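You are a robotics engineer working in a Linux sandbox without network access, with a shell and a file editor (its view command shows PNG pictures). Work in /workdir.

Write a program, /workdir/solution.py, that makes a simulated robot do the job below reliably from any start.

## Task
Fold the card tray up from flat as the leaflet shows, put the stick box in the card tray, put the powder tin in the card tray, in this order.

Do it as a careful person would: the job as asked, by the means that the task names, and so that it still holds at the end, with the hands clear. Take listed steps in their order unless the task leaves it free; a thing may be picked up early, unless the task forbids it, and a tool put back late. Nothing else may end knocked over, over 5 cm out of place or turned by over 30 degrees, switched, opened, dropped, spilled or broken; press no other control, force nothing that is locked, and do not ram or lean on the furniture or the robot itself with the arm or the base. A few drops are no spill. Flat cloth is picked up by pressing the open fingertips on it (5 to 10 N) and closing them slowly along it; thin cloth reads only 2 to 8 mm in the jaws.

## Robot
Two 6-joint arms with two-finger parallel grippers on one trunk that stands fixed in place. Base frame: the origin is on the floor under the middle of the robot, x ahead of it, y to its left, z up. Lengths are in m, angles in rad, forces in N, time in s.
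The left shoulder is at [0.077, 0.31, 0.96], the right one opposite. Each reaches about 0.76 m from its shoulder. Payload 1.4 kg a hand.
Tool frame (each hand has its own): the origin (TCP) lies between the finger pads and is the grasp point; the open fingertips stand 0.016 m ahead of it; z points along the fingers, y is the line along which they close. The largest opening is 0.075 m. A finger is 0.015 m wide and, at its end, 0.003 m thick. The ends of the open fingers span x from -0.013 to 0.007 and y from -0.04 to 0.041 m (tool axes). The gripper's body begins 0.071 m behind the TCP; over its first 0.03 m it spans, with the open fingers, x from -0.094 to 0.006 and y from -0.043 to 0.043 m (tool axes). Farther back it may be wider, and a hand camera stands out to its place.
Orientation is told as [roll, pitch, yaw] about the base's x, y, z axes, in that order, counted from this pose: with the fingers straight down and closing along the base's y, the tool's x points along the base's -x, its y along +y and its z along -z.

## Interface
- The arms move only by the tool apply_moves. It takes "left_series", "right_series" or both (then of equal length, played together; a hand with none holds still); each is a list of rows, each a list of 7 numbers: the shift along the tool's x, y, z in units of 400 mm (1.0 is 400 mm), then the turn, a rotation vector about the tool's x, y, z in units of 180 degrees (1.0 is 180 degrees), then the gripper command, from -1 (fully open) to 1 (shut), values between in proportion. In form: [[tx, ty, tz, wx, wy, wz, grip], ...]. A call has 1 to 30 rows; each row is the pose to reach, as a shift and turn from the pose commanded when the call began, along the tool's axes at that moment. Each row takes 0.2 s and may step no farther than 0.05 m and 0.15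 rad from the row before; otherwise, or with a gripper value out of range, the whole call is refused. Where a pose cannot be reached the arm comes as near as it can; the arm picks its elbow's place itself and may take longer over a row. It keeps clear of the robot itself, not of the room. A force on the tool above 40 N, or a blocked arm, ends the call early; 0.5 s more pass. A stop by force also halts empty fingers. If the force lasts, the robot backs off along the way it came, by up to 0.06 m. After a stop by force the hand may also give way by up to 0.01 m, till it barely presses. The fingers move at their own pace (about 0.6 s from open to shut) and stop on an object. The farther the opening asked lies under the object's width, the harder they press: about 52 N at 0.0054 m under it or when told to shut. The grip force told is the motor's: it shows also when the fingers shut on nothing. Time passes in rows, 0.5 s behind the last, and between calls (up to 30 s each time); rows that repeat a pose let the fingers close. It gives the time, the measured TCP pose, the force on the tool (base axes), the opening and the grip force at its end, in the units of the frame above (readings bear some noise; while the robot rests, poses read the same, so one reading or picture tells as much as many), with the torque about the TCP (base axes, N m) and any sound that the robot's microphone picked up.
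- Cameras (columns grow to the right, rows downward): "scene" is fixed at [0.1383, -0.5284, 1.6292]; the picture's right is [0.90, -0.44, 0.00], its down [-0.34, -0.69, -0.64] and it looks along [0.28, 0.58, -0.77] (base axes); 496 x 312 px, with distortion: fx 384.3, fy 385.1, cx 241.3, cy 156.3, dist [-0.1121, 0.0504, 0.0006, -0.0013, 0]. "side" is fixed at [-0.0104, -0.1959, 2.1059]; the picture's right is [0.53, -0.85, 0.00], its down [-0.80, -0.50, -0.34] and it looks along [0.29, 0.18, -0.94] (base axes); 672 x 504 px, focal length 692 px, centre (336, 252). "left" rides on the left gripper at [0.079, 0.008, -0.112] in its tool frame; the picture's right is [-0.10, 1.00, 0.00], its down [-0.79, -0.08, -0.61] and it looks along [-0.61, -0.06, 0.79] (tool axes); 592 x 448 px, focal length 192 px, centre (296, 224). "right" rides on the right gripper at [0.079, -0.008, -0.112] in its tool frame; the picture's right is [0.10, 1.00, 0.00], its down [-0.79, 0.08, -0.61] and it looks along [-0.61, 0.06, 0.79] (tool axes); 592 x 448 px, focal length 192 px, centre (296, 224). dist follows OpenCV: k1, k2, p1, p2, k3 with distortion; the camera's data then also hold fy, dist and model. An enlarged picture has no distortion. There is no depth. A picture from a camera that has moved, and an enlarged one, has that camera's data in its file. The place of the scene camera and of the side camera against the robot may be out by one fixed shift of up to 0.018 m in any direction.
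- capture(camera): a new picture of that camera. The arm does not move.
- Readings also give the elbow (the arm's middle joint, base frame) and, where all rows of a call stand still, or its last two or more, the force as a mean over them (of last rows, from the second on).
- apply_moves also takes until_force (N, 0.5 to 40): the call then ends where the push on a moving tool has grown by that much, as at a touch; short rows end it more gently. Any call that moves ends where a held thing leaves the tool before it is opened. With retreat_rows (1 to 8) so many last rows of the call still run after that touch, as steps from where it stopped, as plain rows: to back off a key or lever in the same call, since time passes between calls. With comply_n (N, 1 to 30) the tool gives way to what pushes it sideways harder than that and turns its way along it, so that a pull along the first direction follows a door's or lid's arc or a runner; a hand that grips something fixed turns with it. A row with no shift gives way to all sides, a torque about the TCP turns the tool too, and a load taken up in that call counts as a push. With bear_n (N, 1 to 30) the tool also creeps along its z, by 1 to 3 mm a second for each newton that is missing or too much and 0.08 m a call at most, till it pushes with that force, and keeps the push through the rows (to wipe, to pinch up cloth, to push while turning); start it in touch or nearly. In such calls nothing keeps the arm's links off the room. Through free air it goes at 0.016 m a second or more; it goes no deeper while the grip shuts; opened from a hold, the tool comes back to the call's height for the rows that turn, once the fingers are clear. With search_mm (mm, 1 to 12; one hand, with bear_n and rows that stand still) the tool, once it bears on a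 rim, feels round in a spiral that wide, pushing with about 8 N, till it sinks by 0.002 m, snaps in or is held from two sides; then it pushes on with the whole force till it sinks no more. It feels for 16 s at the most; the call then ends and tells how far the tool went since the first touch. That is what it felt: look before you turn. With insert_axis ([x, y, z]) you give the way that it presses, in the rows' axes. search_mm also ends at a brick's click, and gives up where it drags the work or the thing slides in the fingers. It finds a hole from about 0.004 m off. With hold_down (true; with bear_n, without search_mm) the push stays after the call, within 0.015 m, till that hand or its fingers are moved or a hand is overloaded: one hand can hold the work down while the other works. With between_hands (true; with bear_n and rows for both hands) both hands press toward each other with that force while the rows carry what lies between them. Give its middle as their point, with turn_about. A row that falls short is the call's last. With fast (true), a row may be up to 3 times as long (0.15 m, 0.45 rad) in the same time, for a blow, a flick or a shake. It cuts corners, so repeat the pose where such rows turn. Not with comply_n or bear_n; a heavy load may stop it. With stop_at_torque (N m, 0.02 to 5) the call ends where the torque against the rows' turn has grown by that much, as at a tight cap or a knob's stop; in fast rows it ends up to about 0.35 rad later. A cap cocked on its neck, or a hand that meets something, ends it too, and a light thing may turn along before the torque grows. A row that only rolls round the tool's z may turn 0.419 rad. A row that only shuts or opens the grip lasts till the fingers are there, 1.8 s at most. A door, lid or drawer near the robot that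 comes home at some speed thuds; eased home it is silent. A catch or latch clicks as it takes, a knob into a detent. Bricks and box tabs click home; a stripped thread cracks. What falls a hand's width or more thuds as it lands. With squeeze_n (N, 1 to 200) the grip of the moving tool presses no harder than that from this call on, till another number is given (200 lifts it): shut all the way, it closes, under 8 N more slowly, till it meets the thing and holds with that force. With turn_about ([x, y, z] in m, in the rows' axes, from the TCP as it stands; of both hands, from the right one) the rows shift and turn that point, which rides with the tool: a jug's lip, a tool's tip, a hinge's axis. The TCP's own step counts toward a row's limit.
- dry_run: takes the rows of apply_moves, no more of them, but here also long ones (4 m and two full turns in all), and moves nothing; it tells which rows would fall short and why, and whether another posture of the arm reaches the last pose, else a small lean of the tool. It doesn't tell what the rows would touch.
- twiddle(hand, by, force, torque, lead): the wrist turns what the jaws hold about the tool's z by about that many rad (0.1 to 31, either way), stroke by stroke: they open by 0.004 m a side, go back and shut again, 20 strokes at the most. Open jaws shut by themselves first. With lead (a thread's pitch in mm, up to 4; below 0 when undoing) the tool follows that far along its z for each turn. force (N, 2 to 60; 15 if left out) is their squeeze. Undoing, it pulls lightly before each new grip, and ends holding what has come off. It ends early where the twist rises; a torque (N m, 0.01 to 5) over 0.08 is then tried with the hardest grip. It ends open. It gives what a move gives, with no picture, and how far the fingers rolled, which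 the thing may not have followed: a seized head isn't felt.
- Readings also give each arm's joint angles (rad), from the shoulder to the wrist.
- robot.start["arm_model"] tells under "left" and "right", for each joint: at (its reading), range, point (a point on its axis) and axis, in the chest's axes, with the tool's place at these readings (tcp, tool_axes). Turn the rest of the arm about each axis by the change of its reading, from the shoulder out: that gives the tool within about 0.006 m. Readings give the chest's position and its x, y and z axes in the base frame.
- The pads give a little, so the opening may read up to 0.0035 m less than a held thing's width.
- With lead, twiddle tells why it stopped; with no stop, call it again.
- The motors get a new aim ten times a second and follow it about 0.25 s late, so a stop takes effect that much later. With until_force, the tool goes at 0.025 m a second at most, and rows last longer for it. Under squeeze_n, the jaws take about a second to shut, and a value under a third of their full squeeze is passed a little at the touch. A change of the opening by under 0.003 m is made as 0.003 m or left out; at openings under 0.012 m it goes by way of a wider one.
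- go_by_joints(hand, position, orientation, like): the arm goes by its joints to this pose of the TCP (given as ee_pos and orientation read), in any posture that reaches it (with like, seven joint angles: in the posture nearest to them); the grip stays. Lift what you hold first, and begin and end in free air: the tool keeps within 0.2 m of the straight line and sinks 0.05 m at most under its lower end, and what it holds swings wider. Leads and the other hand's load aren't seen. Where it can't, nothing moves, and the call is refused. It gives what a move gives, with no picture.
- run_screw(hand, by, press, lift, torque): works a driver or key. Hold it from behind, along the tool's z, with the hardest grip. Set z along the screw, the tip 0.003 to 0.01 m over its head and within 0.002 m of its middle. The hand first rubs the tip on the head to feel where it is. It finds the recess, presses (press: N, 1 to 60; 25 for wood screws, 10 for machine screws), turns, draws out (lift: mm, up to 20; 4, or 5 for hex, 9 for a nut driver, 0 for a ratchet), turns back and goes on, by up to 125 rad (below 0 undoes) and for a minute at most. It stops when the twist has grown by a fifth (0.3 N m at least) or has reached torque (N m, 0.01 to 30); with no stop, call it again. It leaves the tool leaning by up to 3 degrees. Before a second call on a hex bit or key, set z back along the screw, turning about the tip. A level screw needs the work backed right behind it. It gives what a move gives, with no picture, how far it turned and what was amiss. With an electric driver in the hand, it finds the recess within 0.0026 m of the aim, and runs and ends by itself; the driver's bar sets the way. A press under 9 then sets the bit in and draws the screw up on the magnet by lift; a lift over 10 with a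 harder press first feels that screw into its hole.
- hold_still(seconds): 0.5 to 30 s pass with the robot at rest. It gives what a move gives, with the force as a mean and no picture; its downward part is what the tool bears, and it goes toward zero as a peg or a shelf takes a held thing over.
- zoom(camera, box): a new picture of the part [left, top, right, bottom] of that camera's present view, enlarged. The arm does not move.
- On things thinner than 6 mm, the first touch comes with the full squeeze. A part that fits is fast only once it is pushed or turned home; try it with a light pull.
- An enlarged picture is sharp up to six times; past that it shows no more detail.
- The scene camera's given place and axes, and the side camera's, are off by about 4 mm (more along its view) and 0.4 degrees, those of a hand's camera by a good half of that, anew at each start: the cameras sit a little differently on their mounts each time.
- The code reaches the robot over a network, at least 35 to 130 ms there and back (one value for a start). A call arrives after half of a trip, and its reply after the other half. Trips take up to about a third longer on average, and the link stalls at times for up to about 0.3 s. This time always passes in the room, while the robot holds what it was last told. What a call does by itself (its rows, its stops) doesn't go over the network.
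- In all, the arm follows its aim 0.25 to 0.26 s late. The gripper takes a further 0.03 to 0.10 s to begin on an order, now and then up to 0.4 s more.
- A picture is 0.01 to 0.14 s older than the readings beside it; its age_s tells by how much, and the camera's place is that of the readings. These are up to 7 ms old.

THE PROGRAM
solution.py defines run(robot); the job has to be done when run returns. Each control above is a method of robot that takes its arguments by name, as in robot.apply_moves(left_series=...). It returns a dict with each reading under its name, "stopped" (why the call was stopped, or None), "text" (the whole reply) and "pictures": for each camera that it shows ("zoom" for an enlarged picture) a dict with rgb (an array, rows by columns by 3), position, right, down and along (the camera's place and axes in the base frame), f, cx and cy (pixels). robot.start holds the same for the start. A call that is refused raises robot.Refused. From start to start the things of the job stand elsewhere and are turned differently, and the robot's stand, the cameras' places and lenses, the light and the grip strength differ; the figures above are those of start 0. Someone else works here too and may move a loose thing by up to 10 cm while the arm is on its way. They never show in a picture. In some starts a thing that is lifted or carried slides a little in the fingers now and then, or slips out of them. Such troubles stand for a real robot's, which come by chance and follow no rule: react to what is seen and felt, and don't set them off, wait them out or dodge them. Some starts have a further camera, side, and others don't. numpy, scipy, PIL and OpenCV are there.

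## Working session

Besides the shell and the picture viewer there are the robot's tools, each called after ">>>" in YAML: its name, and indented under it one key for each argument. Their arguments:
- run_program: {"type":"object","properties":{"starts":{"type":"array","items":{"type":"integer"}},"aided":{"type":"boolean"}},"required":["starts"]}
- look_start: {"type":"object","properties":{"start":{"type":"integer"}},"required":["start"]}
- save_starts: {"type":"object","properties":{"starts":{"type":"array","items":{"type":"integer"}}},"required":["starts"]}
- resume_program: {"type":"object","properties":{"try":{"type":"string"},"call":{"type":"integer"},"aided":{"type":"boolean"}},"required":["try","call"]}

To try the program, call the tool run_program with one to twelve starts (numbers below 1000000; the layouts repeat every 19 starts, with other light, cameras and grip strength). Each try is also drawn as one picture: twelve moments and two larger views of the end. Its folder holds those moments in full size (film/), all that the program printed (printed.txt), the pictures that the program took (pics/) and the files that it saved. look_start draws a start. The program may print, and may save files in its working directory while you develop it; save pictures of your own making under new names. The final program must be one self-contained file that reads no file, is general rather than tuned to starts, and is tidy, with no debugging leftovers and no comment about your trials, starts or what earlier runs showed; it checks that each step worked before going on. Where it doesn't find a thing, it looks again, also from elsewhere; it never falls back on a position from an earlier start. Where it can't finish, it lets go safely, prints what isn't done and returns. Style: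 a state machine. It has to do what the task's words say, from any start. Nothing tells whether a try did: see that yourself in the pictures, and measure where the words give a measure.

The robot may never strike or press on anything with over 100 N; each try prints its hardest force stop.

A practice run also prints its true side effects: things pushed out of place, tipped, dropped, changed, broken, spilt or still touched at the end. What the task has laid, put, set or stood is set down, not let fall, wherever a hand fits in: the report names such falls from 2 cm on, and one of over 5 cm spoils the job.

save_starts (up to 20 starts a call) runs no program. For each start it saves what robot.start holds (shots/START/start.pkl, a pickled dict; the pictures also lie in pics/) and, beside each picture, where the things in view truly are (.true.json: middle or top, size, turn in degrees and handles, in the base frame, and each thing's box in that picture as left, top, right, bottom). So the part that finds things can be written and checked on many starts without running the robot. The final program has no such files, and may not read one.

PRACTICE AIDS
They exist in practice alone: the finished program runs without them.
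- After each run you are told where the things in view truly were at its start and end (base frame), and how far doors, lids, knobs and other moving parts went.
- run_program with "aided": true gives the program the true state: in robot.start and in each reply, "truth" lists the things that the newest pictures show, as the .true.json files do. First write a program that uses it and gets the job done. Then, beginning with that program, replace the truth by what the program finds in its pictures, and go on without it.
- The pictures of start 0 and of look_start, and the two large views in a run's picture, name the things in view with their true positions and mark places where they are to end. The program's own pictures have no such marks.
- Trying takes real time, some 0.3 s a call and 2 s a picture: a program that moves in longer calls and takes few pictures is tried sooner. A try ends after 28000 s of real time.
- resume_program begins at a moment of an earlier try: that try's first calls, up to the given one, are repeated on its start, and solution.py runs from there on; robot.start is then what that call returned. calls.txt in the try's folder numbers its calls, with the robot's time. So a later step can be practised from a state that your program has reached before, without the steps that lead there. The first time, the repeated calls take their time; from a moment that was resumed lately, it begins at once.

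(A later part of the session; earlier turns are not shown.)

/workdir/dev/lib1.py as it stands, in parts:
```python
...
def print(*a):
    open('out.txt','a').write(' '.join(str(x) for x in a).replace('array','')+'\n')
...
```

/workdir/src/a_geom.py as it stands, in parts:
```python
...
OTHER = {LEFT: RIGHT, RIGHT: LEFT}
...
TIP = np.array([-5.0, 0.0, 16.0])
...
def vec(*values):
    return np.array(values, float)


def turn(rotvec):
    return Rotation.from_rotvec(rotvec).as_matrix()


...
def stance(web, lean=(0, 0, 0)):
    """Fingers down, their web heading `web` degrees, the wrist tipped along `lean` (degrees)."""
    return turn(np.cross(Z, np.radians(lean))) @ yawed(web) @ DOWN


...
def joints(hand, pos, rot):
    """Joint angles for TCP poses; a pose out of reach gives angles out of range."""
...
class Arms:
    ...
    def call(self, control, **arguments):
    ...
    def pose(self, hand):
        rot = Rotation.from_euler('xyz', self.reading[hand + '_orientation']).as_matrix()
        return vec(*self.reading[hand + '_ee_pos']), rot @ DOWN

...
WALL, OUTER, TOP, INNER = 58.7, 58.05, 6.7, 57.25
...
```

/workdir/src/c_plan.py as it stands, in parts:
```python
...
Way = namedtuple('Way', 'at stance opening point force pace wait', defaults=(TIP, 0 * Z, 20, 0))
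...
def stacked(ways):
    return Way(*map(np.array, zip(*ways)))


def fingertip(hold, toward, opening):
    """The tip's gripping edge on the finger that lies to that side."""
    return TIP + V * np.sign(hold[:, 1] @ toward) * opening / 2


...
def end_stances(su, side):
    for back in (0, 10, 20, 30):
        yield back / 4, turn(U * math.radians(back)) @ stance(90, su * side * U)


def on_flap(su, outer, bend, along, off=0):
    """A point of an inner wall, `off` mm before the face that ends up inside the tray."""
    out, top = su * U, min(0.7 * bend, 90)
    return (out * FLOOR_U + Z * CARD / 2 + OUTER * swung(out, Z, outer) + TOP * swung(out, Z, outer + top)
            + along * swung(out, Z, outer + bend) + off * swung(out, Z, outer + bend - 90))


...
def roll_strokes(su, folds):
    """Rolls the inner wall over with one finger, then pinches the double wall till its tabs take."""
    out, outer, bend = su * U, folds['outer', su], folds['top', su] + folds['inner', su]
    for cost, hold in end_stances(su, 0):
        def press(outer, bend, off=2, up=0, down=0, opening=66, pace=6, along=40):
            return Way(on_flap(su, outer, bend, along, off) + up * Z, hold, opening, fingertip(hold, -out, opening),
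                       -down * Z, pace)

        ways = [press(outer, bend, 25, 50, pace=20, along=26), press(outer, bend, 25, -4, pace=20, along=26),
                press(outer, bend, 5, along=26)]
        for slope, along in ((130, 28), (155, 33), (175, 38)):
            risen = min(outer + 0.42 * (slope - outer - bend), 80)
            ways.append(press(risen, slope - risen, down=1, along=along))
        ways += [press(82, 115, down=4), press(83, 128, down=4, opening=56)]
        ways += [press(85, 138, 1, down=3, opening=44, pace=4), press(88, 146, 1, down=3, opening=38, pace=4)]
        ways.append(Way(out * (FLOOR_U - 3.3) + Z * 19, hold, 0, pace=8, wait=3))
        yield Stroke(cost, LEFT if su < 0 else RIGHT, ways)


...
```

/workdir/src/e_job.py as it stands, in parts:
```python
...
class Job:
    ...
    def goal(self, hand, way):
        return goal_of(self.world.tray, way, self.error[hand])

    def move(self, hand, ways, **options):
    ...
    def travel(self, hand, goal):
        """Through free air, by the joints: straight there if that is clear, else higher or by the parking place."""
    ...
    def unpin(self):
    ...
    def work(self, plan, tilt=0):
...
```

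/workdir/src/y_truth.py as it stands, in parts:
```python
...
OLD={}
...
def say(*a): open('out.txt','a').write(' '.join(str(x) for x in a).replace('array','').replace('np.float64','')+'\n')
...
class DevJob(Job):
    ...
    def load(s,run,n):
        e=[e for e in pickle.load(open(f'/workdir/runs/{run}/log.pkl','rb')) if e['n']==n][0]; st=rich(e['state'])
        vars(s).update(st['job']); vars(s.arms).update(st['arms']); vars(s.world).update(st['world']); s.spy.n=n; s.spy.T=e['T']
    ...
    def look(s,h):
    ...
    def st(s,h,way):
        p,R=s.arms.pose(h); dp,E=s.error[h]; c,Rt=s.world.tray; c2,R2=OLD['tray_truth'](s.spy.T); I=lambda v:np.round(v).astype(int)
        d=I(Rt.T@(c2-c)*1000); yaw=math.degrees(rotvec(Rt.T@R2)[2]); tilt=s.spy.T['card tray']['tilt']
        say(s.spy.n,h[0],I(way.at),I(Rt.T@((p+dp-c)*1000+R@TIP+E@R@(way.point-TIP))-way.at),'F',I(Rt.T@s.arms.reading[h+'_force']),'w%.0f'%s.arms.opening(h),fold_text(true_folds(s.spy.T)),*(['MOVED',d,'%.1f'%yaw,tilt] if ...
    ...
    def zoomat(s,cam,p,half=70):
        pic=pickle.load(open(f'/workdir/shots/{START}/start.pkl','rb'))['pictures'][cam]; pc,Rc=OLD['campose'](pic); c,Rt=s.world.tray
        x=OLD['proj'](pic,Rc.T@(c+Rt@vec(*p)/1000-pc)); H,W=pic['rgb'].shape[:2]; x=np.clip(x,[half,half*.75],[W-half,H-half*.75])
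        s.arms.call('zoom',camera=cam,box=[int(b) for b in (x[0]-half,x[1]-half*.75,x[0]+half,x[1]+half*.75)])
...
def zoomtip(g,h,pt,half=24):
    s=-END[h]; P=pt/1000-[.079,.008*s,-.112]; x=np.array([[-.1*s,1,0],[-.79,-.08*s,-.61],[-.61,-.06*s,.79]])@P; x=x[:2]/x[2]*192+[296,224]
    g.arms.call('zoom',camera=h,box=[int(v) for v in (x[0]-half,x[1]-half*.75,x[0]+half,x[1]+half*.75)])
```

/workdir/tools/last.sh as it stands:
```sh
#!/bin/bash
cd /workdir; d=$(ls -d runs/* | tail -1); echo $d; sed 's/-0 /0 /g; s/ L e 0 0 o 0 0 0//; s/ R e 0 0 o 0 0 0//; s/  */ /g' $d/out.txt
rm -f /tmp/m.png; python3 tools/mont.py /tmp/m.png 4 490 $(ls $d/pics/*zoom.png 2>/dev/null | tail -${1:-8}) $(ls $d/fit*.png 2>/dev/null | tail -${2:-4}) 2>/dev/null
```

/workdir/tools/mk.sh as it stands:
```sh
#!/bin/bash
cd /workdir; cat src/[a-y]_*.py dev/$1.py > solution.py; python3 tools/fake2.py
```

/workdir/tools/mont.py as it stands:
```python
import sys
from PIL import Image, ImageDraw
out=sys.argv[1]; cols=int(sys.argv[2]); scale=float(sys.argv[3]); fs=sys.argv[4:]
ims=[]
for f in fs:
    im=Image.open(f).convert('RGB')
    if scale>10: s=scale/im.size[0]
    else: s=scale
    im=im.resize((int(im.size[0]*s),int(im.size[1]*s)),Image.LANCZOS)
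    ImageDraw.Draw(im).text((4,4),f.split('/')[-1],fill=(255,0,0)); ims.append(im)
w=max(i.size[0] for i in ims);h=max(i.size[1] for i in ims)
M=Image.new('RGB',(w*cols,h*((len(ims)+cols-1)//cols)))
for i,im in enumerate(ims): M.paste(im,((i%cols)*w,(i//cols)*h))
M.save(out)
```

>>> resume_program:
  try: "047_start16"
  call: 185
  aided: true

```text
start 16: the program ran to its end; ended at 606 s after 63 calls; force stops 0; side effects: card tray front is still touched; card tray right inner is still touched; picture: runs/056_start16/film.png
truly, at the start (base frame, m): card tray middle [0.376, 0.059, 0.743], turned -70.0 degrees; stick box middle [0.294, 0.352, 0.753], turned 146.0 degrees; card tray inside top [0.379, 0.06, 0.745], turned -70.0 degrees; powder tin middle [0.504, -0.207, 0.764], turned -92.0 degrees; card tray left outer wall middle [0.329, 0.189, 0.743], turned to 0.0 degrees (shut 90.0, open 0.0); card tray left wall top middle [0.319, 0.219, 0.743], turned to 0.0 degrees (shut 90.0, open 0.0); card tray left inner wall middle [0.308, 0.249, 0.743], turned to 0.0 degrees (shut 90.0, open 0.0); card tray left back ear middle [0.419, 0.217, 0.743], turned to 0.0 degrees (shut 90.0, open 0.0); card tray left front ear middle [0.242, 0.154, 0.743], turned to 0.0 degrees (shut 90.0, open 0.0); card tray back wall middle [0.466, 0.091, 0.743], turned to 0.0 degrees (shut 90.0, open 0.0); card tray front wall middle [0.285, 0.027, 0.743], turned to 0.0 degrees (shut 90.0, open 0.0); leaflet middle [0.62, 0.127, 0.874], turned -80.0 degrees; card tray right outer wall middle [0.422, -0.071, 0.743], turned to 0.0 degrees (shut 90.0, open 0.0); card tray right back ear middle [0.51, -0.036, 0.743], turned to 0.0 degrees (shut 90.0, open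 0.0); card tray right front ear middle [0.332, -0.1, 0.743], turned to 0.0 degrees (shut 90.0, open 0.0); card tray right wall top middle [0.433, -0.101, 0.743], turned to 0.0 degrees (shut 90.0, open 0.0)
truly, at the end (base frame, m): card tray middle [0.363, 0.011, 0.743], turned -98.0 degrees; stick box middle [0.294, 0.352, 0.753], turned 146.0 degrees; card tray inside top [0.367, 0.011, 0.745], turned -98.0 degrees; powder tin middle [0.504, -0.207, 0.764], turned -92.0 degrees; card tray right inner wall middle [0.346, -0.112, 0.834], turned to 2.3 degrees (shut 90.0, open 0.0); card tray left front ear middle [0.341, 0.126, 0.77], turned to 78.5 degrees (shut 90.0, open 0.0); card tray right wall top middle [0.346, -0.113, 0.802], turned to 15.7 degrees (shut 90.0, open 0.0); card tray right outer wall middle [0.347, -0.104, 0.771], turned to 73.2 degrees (shut 90.0, open 0.0); card tray right front ear middle [0.313, -0.088, 0.77], turned to 89.0 degrees (shut 90.0, open 0.0); card tray right back ear middle [0.389, -0.1, 0.775], turned to 86.4 degrees (shut 90.0, open 0.0); card tray front wall middle [0.297, 0.02, 0.772], turned to 91.3 degrees (shut 90.0, open 0.0); card tray left outer wall middle [0.381, 0.148, 0.743], turned to 0.4 degrees (shut 90.0, open 0.0); card tray left wall top middle [0.386, 0.18, 0.744], turned to 0.3 degrees (shut 90.0, open 0.0); card tray left back ear middle [0.429, 0.13, 0.773], turned to 43.6 degrees (shut 90.0, open 0.0); card tray left inner wall middle [0.39, 0.211, 0.744], turned to 0.1 degrees (shut 90.0, open 0.0); card tray back wall middle [0.432, 0.002, 0.772], turned to 82.7 degrees (shut 90.0, open 0.0)
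truly, parts that move: card tray left outer wall turns from 90 (shut) to 0 (open) degrees: 0 at the start, 0 to 1.5 on the way, 0.4 at the end; card tray left wall top turns from 90 (shut) to 0 (open) degrees: 0 at the start, 0 to 0.3 on the way, 0.3 at the end; card tray left inner wall turns from 90 (shut) to 0 (open) degrees: 0 at the start, 0 to 0.1 on the way, 0.1 at the end; card tray left back ear turns from 90 (shut) to 0 (open) degrees: 0 at the start, 0 to 64 on the way, 43.6 at the end; card tray left front ear turns from 90 (shut) to 0 (open) degrees: 0 at the start, 0 to 78.8 on the way, 78.5 at the end; card tray back wall turns from 90 (shut) to 0 (open) degrees: 0 at the start, 0 to 88.6 on the way, 82.7 at the end; card tray front wall turns from 90 (shut) to 0 (open) degrees: 0 at the start, 0 to 91.5 on the way, 91.3 at the end; card tray right outer wall turns from 90 (shut) to 0 (open) degrees: 0 at the start, 0 to 90.5 on the way, 73.2 at the end
```

```bash
cd /workdir && tools/last.sh 8 0 | sed 's/L e.* R e/R e/'; d=$(ls -d runs/* | tail -1); python3 tools/mont.py /tmp/m.png 4 440 $(ls $d/pics/*zoom.png | tail -6) $(ls $d/pics/*.png | tail -3 | head -2)
```

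```text
runs/056_start16
PLAN -2 right [238 0 12] 90 [24 0] pin [-80 66 30] 0 [-24 0] 0
193 look l 111 0.43 [-4 -3 4] [-0.1 -2.7 -0.3] True
198 look r 143 0.65 [-2 -2 4] [ 2.3 -1. -1.5] True
200 look r 133 0.63 [-1 -2 1] [ 2.4 -4. -1.4] True
205 r [216 0 6] [-3 -2 -1] F [ 3 -3 1] w75 W 82 88 R e 79 79 o 7 4 4 MOVED [-8 1 0] -0.6 0
207 r [206 0 36] [-3 -1 -1] F [ 1 -1 -4] w75 W 82 88 R e 79 79 o 17 9 8 MOVED [-8 1 0] -0.6 0
208 r [185 0 66] [-4 -1 -1] F [ 0 1 -3] w75 W 82 88 R e 79 82 o 33 11 10 MOVED [-8 1 0] -0.6 0
209 r [159 0 84] [-1 -1 -1] F [ 2 1 -2] w75 W 81 88 R e 80 85 o 50 9 8 MOVED [-8 1 0] -0.6 0
210 r [128 0 92] [-2 -1 -1] F [ 5 -5 0] w75 W 81 88 R e 85 88 o 70 7 6 MOVED [-8 1 0] -0.6 0
211 r [107 0 91] [-6 -1 0] F [ 3 -1 1] w75 W 81 88 R e 89 89 o 86 6 5 MOVED [-8 1 0] -0.6 0
212 r [93 0 87] [-6 -1 2] F [ 8 -5 0] w75 W 81 88 R e 90 90 o 90 15 11 MOVED [-8 1 0] -0.6 0
214 r [79 0 81] [ 1 -1 4] F [ 7 -5 2] w75 W 81 88 R e 91 90 o 90 28 12 MOVED [-8 1 0] -0.6 0
216 r [116 0 91] [ 4 -1 -2] F [-5 6 0] w75 W 81 88 R e 86 88 o 73 15 2 MOVED [-7 1 0] -0.6 0
217 r [165 0 80] [ 2 2 -1] F [-3 4 0] w75 W 81 88 R e 80 86 o 51 14 1 MOVED [-7 1 0] -0.6 0
218 r [165 0 130] [ 3 1 -1] F [ 0 -1 -3] w75 W 81 88 R e 80 86 o 51 14 1 MOVED [-7 1 0] -0.6 0
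PLAN -3 right [182 0 62] 90 [0 0] pin [-80 -66 30] 0 [0 0] 0
230 look r 154 0.33 [-2 2 1] [ 2.5 -0.1 -0.8] True
233 r [101 0 87] [ 3 -4 -4] F [ 4 -3 0] w66 W 91 85 R e 88 83 o 52 13 1
234 r [85 0 79] [ 7 -6 0] F [ 5 -4 2] w66 W 91 85 R e 88 83 o 52 20 5
235 r [75 0 68] [ 4 -3 -5] F [ 4 -3 1] w66 W 91 84 R e 89 84 o 61 16 3
237 r [71 0 51] [ 6 -3 -10] F [0 2 1] w66 W 91 83 R e 89 85 o 62 15 2
238 r [73 0 41] [ 9 -4 -3] F [3 1 8] w56 W 91 83 R e 89 84 o 61 20 6
240 r [77 0 33] [17 -4 2] F [ 6 -5 8] w45 W 91 83 R e 89 84 o 58 25 8
241 r [79 0 28] [21 -4 7] F [ 4 0 11] w38 W 91 83 R e 88 84 o 58 26 8
243 r [105 0 19] [15 -2 20] F [-1 1 16] w34 W 91 83 R e 88 84 o 63 25 1
the right arm stopped short: row 1 (row 1: the arm can't take that pose from this posture; short by 0.0 m and 0.07 rad)
244 r [105 0 19] [15 -2 24] F [0 1 1] w40 W 91 83 R e 89 85 o 67 16 2
245 r [105 0 19] [ 0 0 68] F [ 0 2 -2] w40 W 91 83 R e 89 86 o 73 16 2
```

View /tmp/m.png

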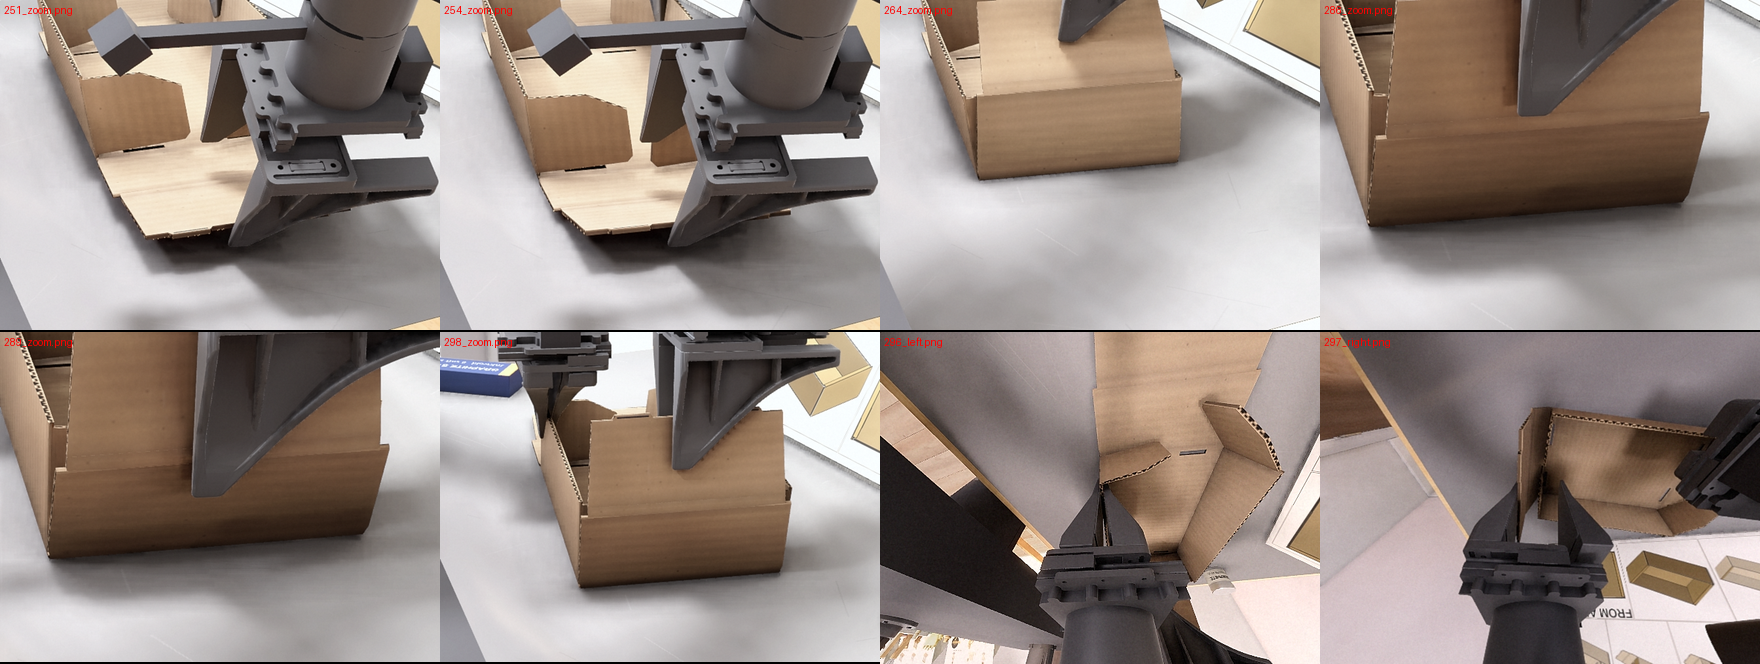

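```bash
cd /workdir && python3 - <<'E'
s=open('src/c_plan.py').read()
a=s.index("        def press(outer, bend, off=2"); b=s.index("        ways += [press(82, 115")
s=s[:a]+'''        def press(outer, bend, off=2, shift=0 * Z, down=0, opening=66, pace=6, along=40, push=0):
            hold = turn(su * V * math.radians(np.clip(115 - outer - bend, 0, 15))) @ upright
            return Way(on_flap(su, outer, bend, along, off) + shift, hold, opening, fingertip(hold, -out, opening),
                       -down * Z - push * out, pace)

        overhang = max(0, (INNER - 28) * math.cos(math.radians(outer + bend)))
        ways = [press(outer, bend, 2, (overhang + clear) * out + up * Z, pace=15, along=28)
                for clear, up in ((24, 55), (24, 0), (3, 0))]
        for slope, along in ((100, 28), (130, 30), (155, 34), (175, 38)):
            risen = min(outer + 0.48 * (slope - outer - bend), 86)
            ways += [press(risen, slope - risen, down=1, along=along, push=1)] * (slope > outer + bend)
'''+s[b:]
s=s.replace("""    for cost, hold in end_stances(su, 0):
        def press""","""    for cost, upright in end_stances(su, 0):
        def press""").replace("Z * 19, hold, 0, pace=8","Z * 19, upright, 0, pace=8").replace("press(82, 115","press(86, 112").replace("press(83, 128","press(86, 126").replace("press(85, 138","press(87, 137")
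open('src/c_plan.py','w').write(s)
E
cat > dev/e9.py <<'E'
STATE=('056_start16',218); START=16
def exp(g):
    f=g.world.folds; h='right'
    g.each=lambda h,i: i in (5,6,7,9) and g.zoomat('side',(90,0,20),70)
    w=g.work(roll_strokes(1,f),2,stacked([g.pinning[1]._replace(force=-14*Z)]*40)).ways[-1]._replace(wait=0)
    try: g.move(h,[w._replace(opening=40,wait=1)])
    except Trouble as t: say(t)
    g.st(h,w)
    g.move(h,[w._replace(opening=40,at=vec(105,0,90),pace=15)]); g.st(h,w)
    g.arms.call('capture',camera='right')
    g.zoomat('side',(0,0,20),110)
E
tools/mk.sh e9
```

```text
PLAN 0 right [198   0  77] 90 [15  0] pin [-80  66  30] 0 [-24   0] 0
calls 242 rows 56 0.1 s
```

>>> resume_program:
  try: "056_start16"
  call: 218
  aided: true

```text
start 16: the program ran to its end; ended at 583 s after 24 calls; force stops 0; side effects: card tray back is still touched; card tray left back ear is still touched; picture: runs/057_start16/film.png
truly, at the start (base frame, m): card tray middle [0.376, 0.059, 0.743], turned -70.0 degrees; stick box middle [0.294, 0.352, 0.753], turned 146.0 degrees; card tray inside top [0.379, 0.06, 0.745], turned -70.0 degrees; powder tin middle [0.504, -0.207, 0.764], turned -92.0 degrees; card tray left outer wall middle [0.329, 0.189, 0.743], turned to 0.0 degrees (shut 90.0, open 0.0); card tray left wall top middle [0.319, 0.219, 0.743], turned to 0.0 degrees (shut 90.0, open 0.0); card tray left inner wall middle [0.308, 0.249, 0.743], turned to 0.0 degrees (shut 90.0, open 0.0); card tray left back ear middle [0.419, 0.217, 0.743], turned to 0.0 degrees (shut 90.0, open 0.0); card tray left front ear middle [0.242, 0.154, 0.743], turned to 0.0 degrees (shut 90.0, open 0.0); card tray back wall middle [0.466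, 0.091, 0.743], turned to 0.0 degrees (shut 90.0, open 0.0); card tray front wall middle [0.285, 0.027, 0.743], turned to 0.0 degrees (shut 90.0, open 0.0); leaflet middle [0.62, 0.127, 0.874], turned -80.0 degrees; card tray right outer wall middle [0.422, -0.071, 0.743], turned to 0.0 degrees (shut 90.0, open 0.0); card tray right back ear middle [0.51, -0.036, 0.743], turned to 0.0 degrees (shut 90.0, open 0.0); card tray right front ear middle [0.332, -0.1, 0.743], turned to 0.0 degrees (shut 90.0, open 0.0); card tray right wall top middle [0.433, -0.101, 0.743], turned to 0.0 degrees (shut 90.0, open 0.0)
truly, at the end (base frame, m): card tray middle [0.364, 0.012, 0.743], turned -96.0 degrees; stick box middle [0.294, 0.352, 0.753], turned 146.0 degrees; card tray inside top [0.368, 0.011, 0.745], turned -96.0 degrees; powder tin middle [0.504, -0.207, 0.764], turned -92.0 degrees; card tray left back ear middle [0.435, 0.137, 0.771], turned to 22.7 degrees (shut 90.0, open 0.0); card tray right inner wall middle [0.351, -0.102, 0.801], turned to 63.3 degrees (shut 90.0, open 0.0); card tray right wall top middle [0.348, -0.131, 0.792], turned to 54.0 degrees (shut 90.0, open 0.0); card tray right front ear middle [0.314, -0.091, 0.773], turned to 84.2 degrees (shut 90.0, open 0.0); card tray right outer wall middle [0.35, -0.114, 0.766], turned to 51.7 degrees (shut 90.0, open 0.0); card tray left outer wall middle [0.38, 0.148, 0.744], turned to 0.9 degrees (shut 90.0, open 0.0); card tray right back ear middle [0.39, -0.099, 0.772], turned to 85.5 degrees (shut 90.0, open 0.0); card tray back wall middle [0.431, 0.004, 0.772], turned to 87.7 degrees (shut 90.0, open 0.0); card tray left front ear middle [0.338, 0.126, 0.773], turned to 78.5 degrees (shut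 90.0, open 0.0); card tray left wall top middle [0.383, 0.181, 0.744], turned to 0.3 degrees (shut 90.0, open 0.0); card tray left inner wall middle [0.387, 0.212, 0.745], turned to 0.1 degrees (shut 90.0, open 0.0); card tray front wall middle [0.296, 0.019, 0.772], turned to 86.1 degrees (shut 90.0, open 0.0)
truly, parts that move: card tray left outer wall turns from 90 (shut) to 0 (open) degrees: 0 at the start, 0 to 1.5 on the way, 0.9 at the end; card tray left wall top turns from 90 (shut) to 0 (open) degrees: 0 at the start, 0 to 0.3 on the way, 0.3 at the end; card tray left inner wall turns from 90 (shut) to 0 (open) degrees: 0 at the start, 0 to 0.1 on the way, 0.1 at the end; card tray left back ear turns from 90 (shut) to 0 (open) degrees: 0 at the start, 0 to 64 on the way, 22.7 at the end; card tray left front ear turns from 90 (shut) to 0 (open) degrees: 0 at the start, 0 to 78.8 on the way, 78.5 at the end; card tray back wall turns from 90 (shut) to 0 (open) degrees: 0 at the start, 0 to 88.6 on the way, 87.7 at the end; card tray front wall turns from 90 (shut) to 0 (open) degrees: 0 at the start, 0 to 86.2 on the way, 86.1 at the end; card tray right outer wall turns from 90 (shut) to 0 (open) degrees: 0 at the start, 0 to 90.5 on the way, 51.7 at the end
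```

```bash
cd /workdir && tools/last.sh 8 0 | sed 's/L e.* R e/R e/'; d=$(ls -d runs/* | tail -1); python3 tools/mont.py /tmp/m.png 3 440 $(ls $d/pics/*.png | tail -6)
```

```text
runs/057_start16
PLAN 0 right [198 0 77] 90 [15 0] pin [-80 66 30] 0 [-24 0] 0
221 look r 153 0.34 [ 2 1 -4] [ 3.2 0. -0.6] True
223 look r 123 0.33 [ 3 5 -6] [ 2.8 -4.2 -0.1] True
224 r [128 0 90] [-2 -2 -3] F [ 3 -5 -1] w66 W 81 88 R e 86 88 o 72 15 2
225 r [96 0 89] [-1 -1 -3] F [ 4 -2 0] w66 W 81 88 R e 90 90 o 90 17 3
226 r [78 0 80] [4 0 0] F [ 6 -3 2] w66 W 81 88 R e 91 90 o 90 32 10
227 r [69 0 68] [ 4 -1 1] F [ 7 -6 3] w66 W 81 88 R e 93 90 o 90 55 11
228 r [67 0 51] [ 3 -1 -2] F [-1 2 6] w66 W 85 88 R e 94 90 o 90 90 14
230 r [71 0 41] [ 2 -1 1] F [ 2 -1 7] w56 W 86 88 R e 90 89 o 88 99 20
232 r [75 0 33] [-5 -1 1] F [ 1 -1 6] w44 W 86 88 R e 90 89 o 88 98 31
234 r [79 0 28] [-8 1 1] F [-1 2 5] w38 W 86 88 R e 90 90 o 88 98 38
236 r [105 0 19] [-5 1 7] F [-2 3 7] w8 W 86 88 R e 90 90 o 90 69 111
239 r [105 0 19] [-5 1 2] F [-2 1 3] w41 W 86 88 R e 89 89 o 88 69 85
240 r [105 0 19] [ 0 -3 70] F [-2 0 -2] w40 W 86 88 R e 84 86 o 52 54 63
```

View /tmp/m.png

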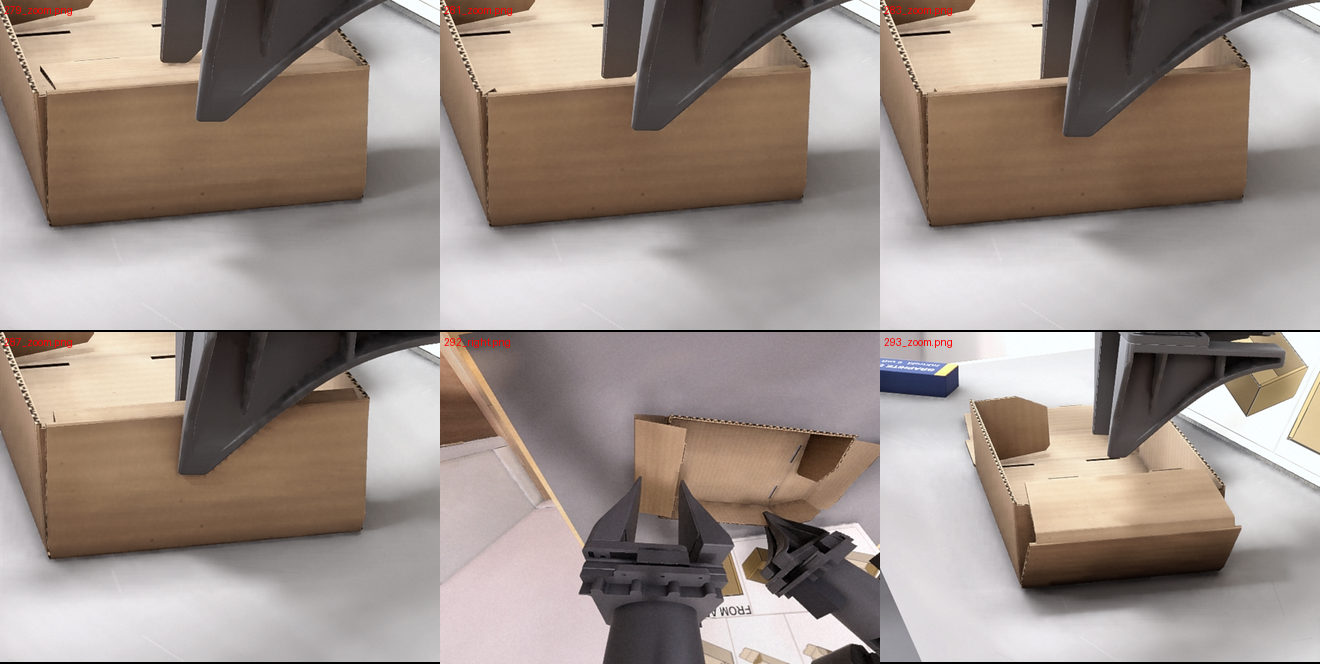

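```bash
cd /workdir && cat > dev/e9.py <<'E'
STATE=('057_start16',236); START=16
def exp(g):
    f=g.world.folds; h='right'; hold=stance(90)
    w=Way(vec(105,0,19),hold,0,pace=5)
    g.move(h,[w],squeeze_n=10); g.st(h,w); say(g.arms.reading['right_grip_force'])
    for F in (5,10,15):
        g.move(h,[w._replace(force=-F*Z,wait=0.5)]); g.st(h,w)
    g.zoomat('side',(90,0,20),70); zoomtip(g,'right',TIP,110)
    g.move(h,[w]); g.st(h,w)
    for o in (13,18,40):
        try: g.move(h,[w._replace(opening=o,wait=1)])
        except Trouble as t: say(t)
        g.st(h,w)
    g.move(h,[w._replace(opening=40,at=vec(105,0,90),pace=15)]); g.st(h,w)
    g.arms.call('capture',camera='right')
    g.zoomat('side',(0,0,20),110)
E
tools/mk.sh e9
```

```text
calls 255 rows 20 0.0 s
```

>>> resume_program:
  try: "057_start16"
  call: 236
  aided: true

```text
start 16: the program ran to its end; ended at 598 s after 19 calls; force stops 0; side effects: card tray back is still touched; card tray left back ear is still touched; picture: runs/058_start16/film.png
truly, at the start (base frame, m): card tray middle [0.376, 0.059, 0.743], turned -70.0 degrees; stick box middle [0.294, 0.352, 0.753], turned 146.0 degrees; card tray inside top [0.379, 0.06, 0.745], turned -70.0 degrees; powder tin middle [0.504, -0.207, 0.764], turned -92.0 degrees; card tray left outer wall middle [0.329, 0.189, 0.743], turned to 0.0 degrees (shut 90.0, open 0.0); card tray left wall top middle [0.319, 0.219, 0.743], turned to 0.0 degrees (shut 90.0, open 0.0); card tray left inner wall middle [0.308, 0.249, 0.743], turned to 0.0 degrees (shut 90.0, open 0.0); card tray left back ear middle [0.419, 0.217, 0.743], turned to 0.0 degrees (shut 90.0, open 0.0); card tray left front ear middle [0.242, 0.154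, 0.743], turned to 0.0 degrees (shut 90.0, open 0.0); card tray back wall middle [0.466, 0.091, 0.743], turned to 0.0 degrees (shut 90.0, open 0.0); card tray front wall middle [0.285, 0.027, 0.743], turned to 0.0 degrees (shut 90.0, open 0.0); leaflet middle [0.62, 0.127, 0.874], turned -80.0 degrees; card tray right outer wall middle [0.422, -0.071, 0.743], turned to 0.0 degrees (shut 90.0, open 0.0); card tray right back ear middle [0.51, -0.036, 0.743], turned to 0.0 degrees (shut 90.0, open 0.0); card tray right front ear middle [0.332, -0.1, 0.743], turned to 0.0 degrees (shut 90.0, open 0.0); card tray right wall top middle [0.433, -0.101, 0.743], turned to 0.0 degrees (shut 90.0, open 0.0)
truly, at the end (base frame, m): card tray middle [0.364, 0.012, 0.743], turned -97.0 degrees; stick box middle [0.294, 0.352, 0.753], turned 146.0 degrees; card tray inside top [0.368, 0.011, 0.745], turned -97.0 degrees; powder tin middle [0.504, -0.207, 0.764], turned -92.0 degrees; card tray left back ear middle [0.435, 0.137, 0.771], turned to 22.0 degrees (shut 90.0, open 0.0); card tray right wall top middle [0.352, -0.093, 0.802], turned to 80.2 degrees (shut 90.0, open 0.0); card tray right inner wall middle [0.353, -0.089, 0.774], turned to 99.0 degrees (shut 90.0, open 0.0); card tray right outer wall middle [0.352, -0.096, 0.773], turned to 89.6 degrees (shut 90.0, open 0.0); card tray right front ear middle [0.315, -0.088, 0.772], turned to 89.6 degrees (shut 90.0, open 0.0); card tray left outer wall middle [0.38, 0.148, 0.744], turned to 0.9 degrees (shut 90.0, open 0.0); card tray right back ear middle [0.39, -0.097, 0.772], turned to 89.6 degrees (shut 90.0, open 0.0); card tray back wall middle [0.431, 0.004, 0.772], turned to 87.8 degrees (shut 90.0, open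 0.0); card tray left front ear middle [0.339, 0.126, 0.772], turned to 78.5 degrees (shut 90.0, open 0.0); card tray left wall top middle [0.384, 0.181, 0.744], turned to 0.3 degrees (shut 90.0, open 0.0); card tray left inner wall middle [0.387, 0.212, 0.745], turned to 0.1 degrees (shut 90.0, open 0.0); card tray front wall middle [0.297, 0.02, 0.772], turned to 87.8 degrees (shut 90.0, open 0.0)
truly, parts that move: card tray left outer wall turns from 90 (shut) to 0 (open) degrees: 0 at the start, 0 to 0.9 on the way, 0.9 at the end; card tray left wall top turns from 90 (shut) to 0 (open) degrees: 0 at the start, 0 to 0.3 on the way, 0.3 at the end; card tray left inner wall turns from 90 (shut) to 0 (open) degrees: 0 at the start, 0 to 0.1 on the way, 0.1 at the end; card tray left back ear turns from 90 (shut) to 0 (open) degrees: 0 at the start, 0 to 24.6 on the way, 22 at the end; card tray left front ear turns from 90 (shut) to 0 (open) degrees: 0 at the start, 0 to 78.6 on the way, 78.5 at the end; card tray back wall turns from 90 (shut) to 0 (open) degrees: 0 at the start, 0 to 88 on the way, 87.8 at the end; card tray front wall turns from 90 (shut) to 0 (open) degrees: 0 at the start, 0 to 87.8 on the way, 87.8 at the end; card tray right outer wall turns from 90 (shut) to 0 (open) degrees: 0 at the start, 0 to 90.5 on the way, 89.6 at the end
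```

```bash
cd /workdir && tools/last.sh 8 0 | sed 's/L e.* R e/R e/'; d=$(ls -d runs/* | tail -1); python3 tools/mont.py /tmp/m.png 4 400 $(ls $d/pics/*.png | tail -4)
```

```text
runs/058_start16
237 r [105 0 19] [-6 1 7] F [-2 2 5] w9 W 86 88 R e 90 90 o 90 69 111
13.2
239 r [105 0 19] [-5 1 7] F [-1 1 10] w9 W 86 88 R e 90 90 o 90 69 111
SOUND 240 heard click, click
241 r [105 0 19] [-6 1 5] F [ 1 -1 13] w9 W 87 88 R e 90 90 o 90 80 100
243 r [105 0 19] [-5 2 -3] F [ 0 0 13] w9 W 88 88 R e 90 90 o 90 80 100
246 r [105 0 19] [-5 1 -1] F [-1 1 3] w9 W 88 88 R e 90 90 o 90 80 100
248 r [105 0 19] [-4 2 -2] F [-1 1 -1] w13 W 88 88 R e 90 90 o 90 80 99
250 r [105 0 19] [-2 -1 -4] F [-2 3 0] w18 W 88 88 R e 90 90 o 90 80 99
252 r [105 0 19] [-2 -2 -4] F [-1 0 0] w40 W 88 88 R e 90 90 o 90 80 99
253 r [105 0 19] [ 0 -2 69] F [ 1 -1 -3] w40 W 88 88 R e 90 90 o 90 80 99
```

View /tmp/m.png

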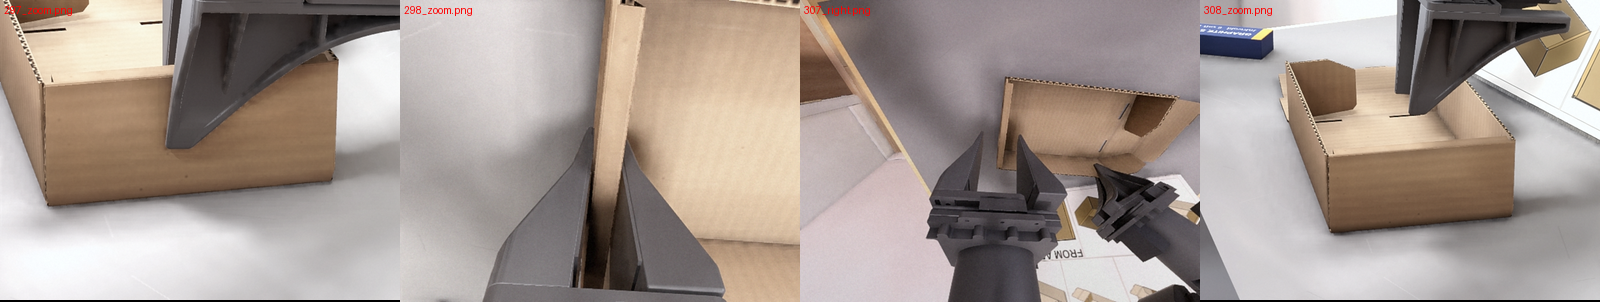

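```bash
cd /workdir; cat > dev/e9.py <<'E'
STATE=('058_start16',253); START=16
def exp(g):
    f=g.world.folds; h='right'; hold=stance(180)
    g.unpin()
    def dq(h): 
        s=g.arms.sent[h]; return np.degrees(joints(h,*g.arms.pose(h))-joints(h,s.pos,s.rot)).round(1)
    def sync(h):
        s=g.arms.sent[h]; t=g.arms.reading['time_s']; a=dq(h),dq(OTHER[h])
        r=g.arms.call('go_by_joints',hand=h,position=s.pos.tolist(),orientation=OLD['to_rpy'](s.rot).tolist(),like=g.arms.reading[h+'_joint angles'])
        say('sync',h,*a,'->',dq(h),dq(OTHER[h]),'dt %.1f'%(g.arms.reading['time_s']-t),r['stopped'],[k for k in r if k not in g.spy.start])
    sync('left'); sync('right')
    w=Way(vec(104,0,62),hold,40,pace=5)
    g.travel(h,g.goal(h,w._replace(at=vec(104,0,100)))); g.look(h)
    g.move(h,[w._replace(at=vec(104,0,72))],squeeze_n=200); g.look(h); g.move(h,[w._replace(pace=2)]); g.st(h,w)
    for F in (8,16,24):
        g.move(h,[w._replace(force=-F*Z,wait=0.5 if F<20 else 20)]); g.st(h,w)
    sync('left')
    g.zoomat('side',(90,0,20),70)
    g.move(h,[w,w._replace(at=vec(104,0,100))]); g.st(h,w)
    g.zoomat('side',(90,0,20),70)
E
tools/mk.sh e9
```

```text
calls 274 rows 93 0.1 s
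```

>>> resume_program:
  try: "058_start16"
  call: 253
  aided: true

```text
start 16: the program ran to its end; ended at 649 s after 21 calls; force stops 0; side effects: none; picture: runs/059_start16/film.png
truly, at the start (base frame, m): card tray middle [0.376, 0.059, 0.743], turned -70.0 degrees; stick box middle [0.294, 0.352, 0.753], turned 146.0 degrees; card tray inside top [0.379, 0.06, 0.745], turned -70.0 degrees; powder tin middle [0.504, -0.207, 0.764], turned -92.0 degrees; card tray left outer wall middle [0.329, 0.189, 0.743], turned to 0.0 degrees (shut 90.0, open 0.0); card tray left wall top middle [0.319, 0.219, 0.743], turned to 0.0 degrees (shut 90.0, open 0.0); card tray left inner wall middle [0.308, 0.249, 0.743], turned to 0.0 degrees (shut 90.0, open 0.0); card tray left back ear middle [0.419, 0.217, 0.743], turned to 0.0 degrees (shut 90.0, open 0.0); card tray left front ear middle [0.242, 0.154, 0.743], turned to 0.0 degrees (shut 90.0, open 0.0); card tray back wall middle [0.466, 0.091, 0.743], turned to 0.0 degrees (shut 90.0, open 0.0); card tray front wall middle [0.285, 0.027, 0.743], turned to 0.0 degrees (shut 90.0, open 0.0); leaflet middle [0.62, 0.127, 0.874], turned -80.0 degrees; card tray right outer wall middle [0.422, -0.071, 0.743], turned to 0.0 degrees (shut 90.0, open 0.0); card tray right back ear middle [0.51, -0.036, 0.743], turned to 0.0 degrees (shut 90.0, open 0.0); card tray right front ear middle [0.332, -0.1, 0.743], turned to 0.0 degrees (shut 90.0, open 0.0); card tray right wall top middle [0.433, -0.101, 0.743], turned to 0.0 degrees (shut 90.0, open 0.0)
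truly, at the end (base frame, m): card tray middle [0.364, 0.012, 0.743], turned -97.0 degrees; stick box middle [0.294, 0.352, 0.753], turned 146.0 degrees; card tray inside top [0.368, 0.011, 0.745], turned -97.0 degrees; powder tin middle [0.504, -0.207, 0.764], turned -92.0 degrees; card tray right wall top middle [0.352, -0.093, 0.801], turned to 88.6 degrees (shut 90.0, open 0.0); card tray right inner wall middle [0.353, -0.089, 0.773], turned to 90.7 degrees (shut 90.0, open 0.0); card tray right outer wall middle [0.352, -0.096, 0.773], turned to 89.5 degrees (shut 90.0, open 0.0); card tray right front ear middle [0.315, -0.088, 0.772], turned to 89.6 degrees (shut 90.0, open 0.0); card tray back wall middle [0.431, 0.004, 0.772], turned to 88.0 degrees (shut 90.0, open 0.0); card tray front wall middle [0.297, 0.02, 0.772], turned to 88.0 degrees (shut 90.0, open 0.0); card tray left front ear middle [0.339, 0.126, 0.772], turned to 78.5 degrees (shut 90.0, open 0.0); card tray left back ear middle [0.426, 0.133, 0.772], turned to 42.3 degrees (shut 90.0, open 0.0); card tray left outer wall middle [0.38, 0.148, 0.744], turned to 0.8 degrees (shut 90.0, open 0.0); card tray left inner wall middle [0.387, 0.212, 0.745], turned to 0.1 degrees (shut 90.0, open 0.0); card tray left wall top middle [0.384, 0.181, 0.744], turned to 0.3 degrees (shut 90.0, open 0.0); leaflet middle [0.62, 0.127, 0.874], turned -80.0 degrees
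truly, parts that move: card tray left outer wall turns from 90 (shut) to 0 (open) degrees: 0 at the start, 0 to 0.9 on the way, 0.8 at the end; card tray left wall top turns from 90 (shut) to 0 (open) degrees: 0 at the start, 0 to 0.3 on the way, 0.3 at the end; card tray left inner wall turns from 90 (shut) to 0 (open) degrees: 0 at the start, 0 to 0.1 on the way, 0.1 at the end; card tray left back ear turns from 90 (shut) to 0 (open) degrees: 0 at the start, 0 to 42.3 on the way, 42.3 at the end; card tray left front ear turns from 90 (shut) to 0 (open) degrees: 0 at the start, 0 to 78.5 on the way, 78.5 at the end; card tray back wall turns from 90 (shut) to 0 (open) degrees: 0 at the start, 0 to 88 on the way, 88 at the end; card tray front wall turns from 90 (shut) to 0 (open) degrees: 0 at the start, 0 to 88 on the way, 88 at the end; card tray right outer wall turns from 90 (shut) to 0 (open) degrees: 0 at the start, 0 to 90.2 on the way, 89.5 at the end
```

```bash
cd /workdir && tools/last.sh 8 0 | sed 's/L e.* R e/R e/'; d=$(ls -d runs/* | tail -1); python3 tools/mont.py /tmp/m.png 4 400 $(ls $d/pics/*.png | tail -4)
```

```text
runs/059_start16
sync left [-0.4 0.4 -0.3 -0.6 -0.4 -0.2] [ 0.1 1.2 0.6 -0.6 0.6 0.2] -> [-0.4 0.5 -0.3 -0.5 -0.5 -0.2] [ 0. 1.2 0.6 -0.6 0.6 0.2] dt 0.7 None []
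sync right [ 0. 1.2 0.6 -0.6 0.6 0.2] [-0.4 0.5 -0.3 -0.5 -0.5 -0.2] -> [ 0.1 1.2 0.6 -0.6 0.6 0.2] [-0.4 0.4 -0.3 -0.6 -0.5 -0.3] dt 0.8 None []
261 look r 69 0.59 [ 3 -3 -7] [ 3. 3.3 -0. ] True
263 look r 67 0.62 [-5 -3 -8] [ 2.4 -3.5 -2.4] True
264 r [104 0 62] [ 2 -1 -1] F [ 6 -8 0] w40 W 88 88 R e 90 90 o 90 80 99
266 r [104 0 62] [ 0 -1 -5] F [ 1 -2 6] w40 W 88 88 R e 90 90 o 90 80 99
268 r [104 0 62] [ 0 -1 -6] F [ 3 -3 14] w40 W 88 88 R e 90 90 o 90 81 99
270 r [104 0 62] [-1 -2 -7] F [ 2 -3 21] w40 W 88 88 R e 90 90 o 90 89 92
sync left [-0.4 0.4 -0.3 -0.6 -0.5 -0.3] [ 0.2 -5.9 -2.5 5.3 -3.4 -0.6] -> [-0.4 0.4 -0.3 -0.6 -0.5 -0.3] [ 0.2 -5.9 -2.5 5.3 -3.4 -0.6] dt 0.7 None []
273 r [104 0 62] [ 1 -1 36] F [ 0 -1 -2] w40 W 88 88 R e 90 90 o 90 89 91
```

View /tmp/m.png

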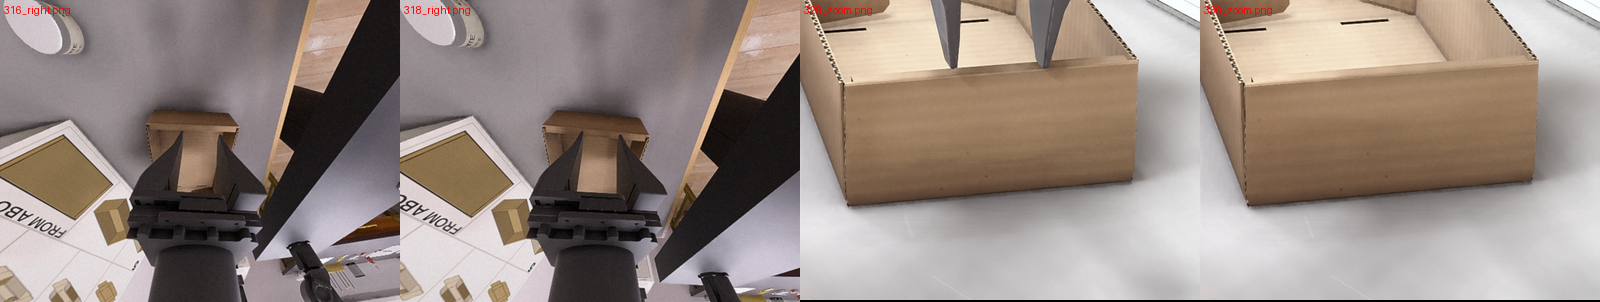

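```bash
cd /workdir; python3 tools/mont.py /tmp/m.png 5 390 $(for i in $(seq 0 18); do echo shots/$i/pics/000_$([ $((i%2)) = 0 ] && echo left || echo right).png; done); python3 - <<'E'
import json,glob,collections
c=collections.Counter()
for i in range(19):
    T={t['name']:t for f in glob.glob(f'/workdir/shots/{i}/pics/*.true.json') for t in json.load(open(f))['things']}
    c.update((n,tuple(t.get('size',()))) for n,t in T.items() if not n.startswith('card tray '))
print(c)
E
```

```text
Counter({('card tray', (0.216, 0.133, 0.003)): 19, ('stick box', (0.105, 0.036, 0.022)): 19, ('powder tin', (0.044, 0.044, 0.044)): 19, ('leaflet', (0.42, 0.193, 0.265)): 6})
```

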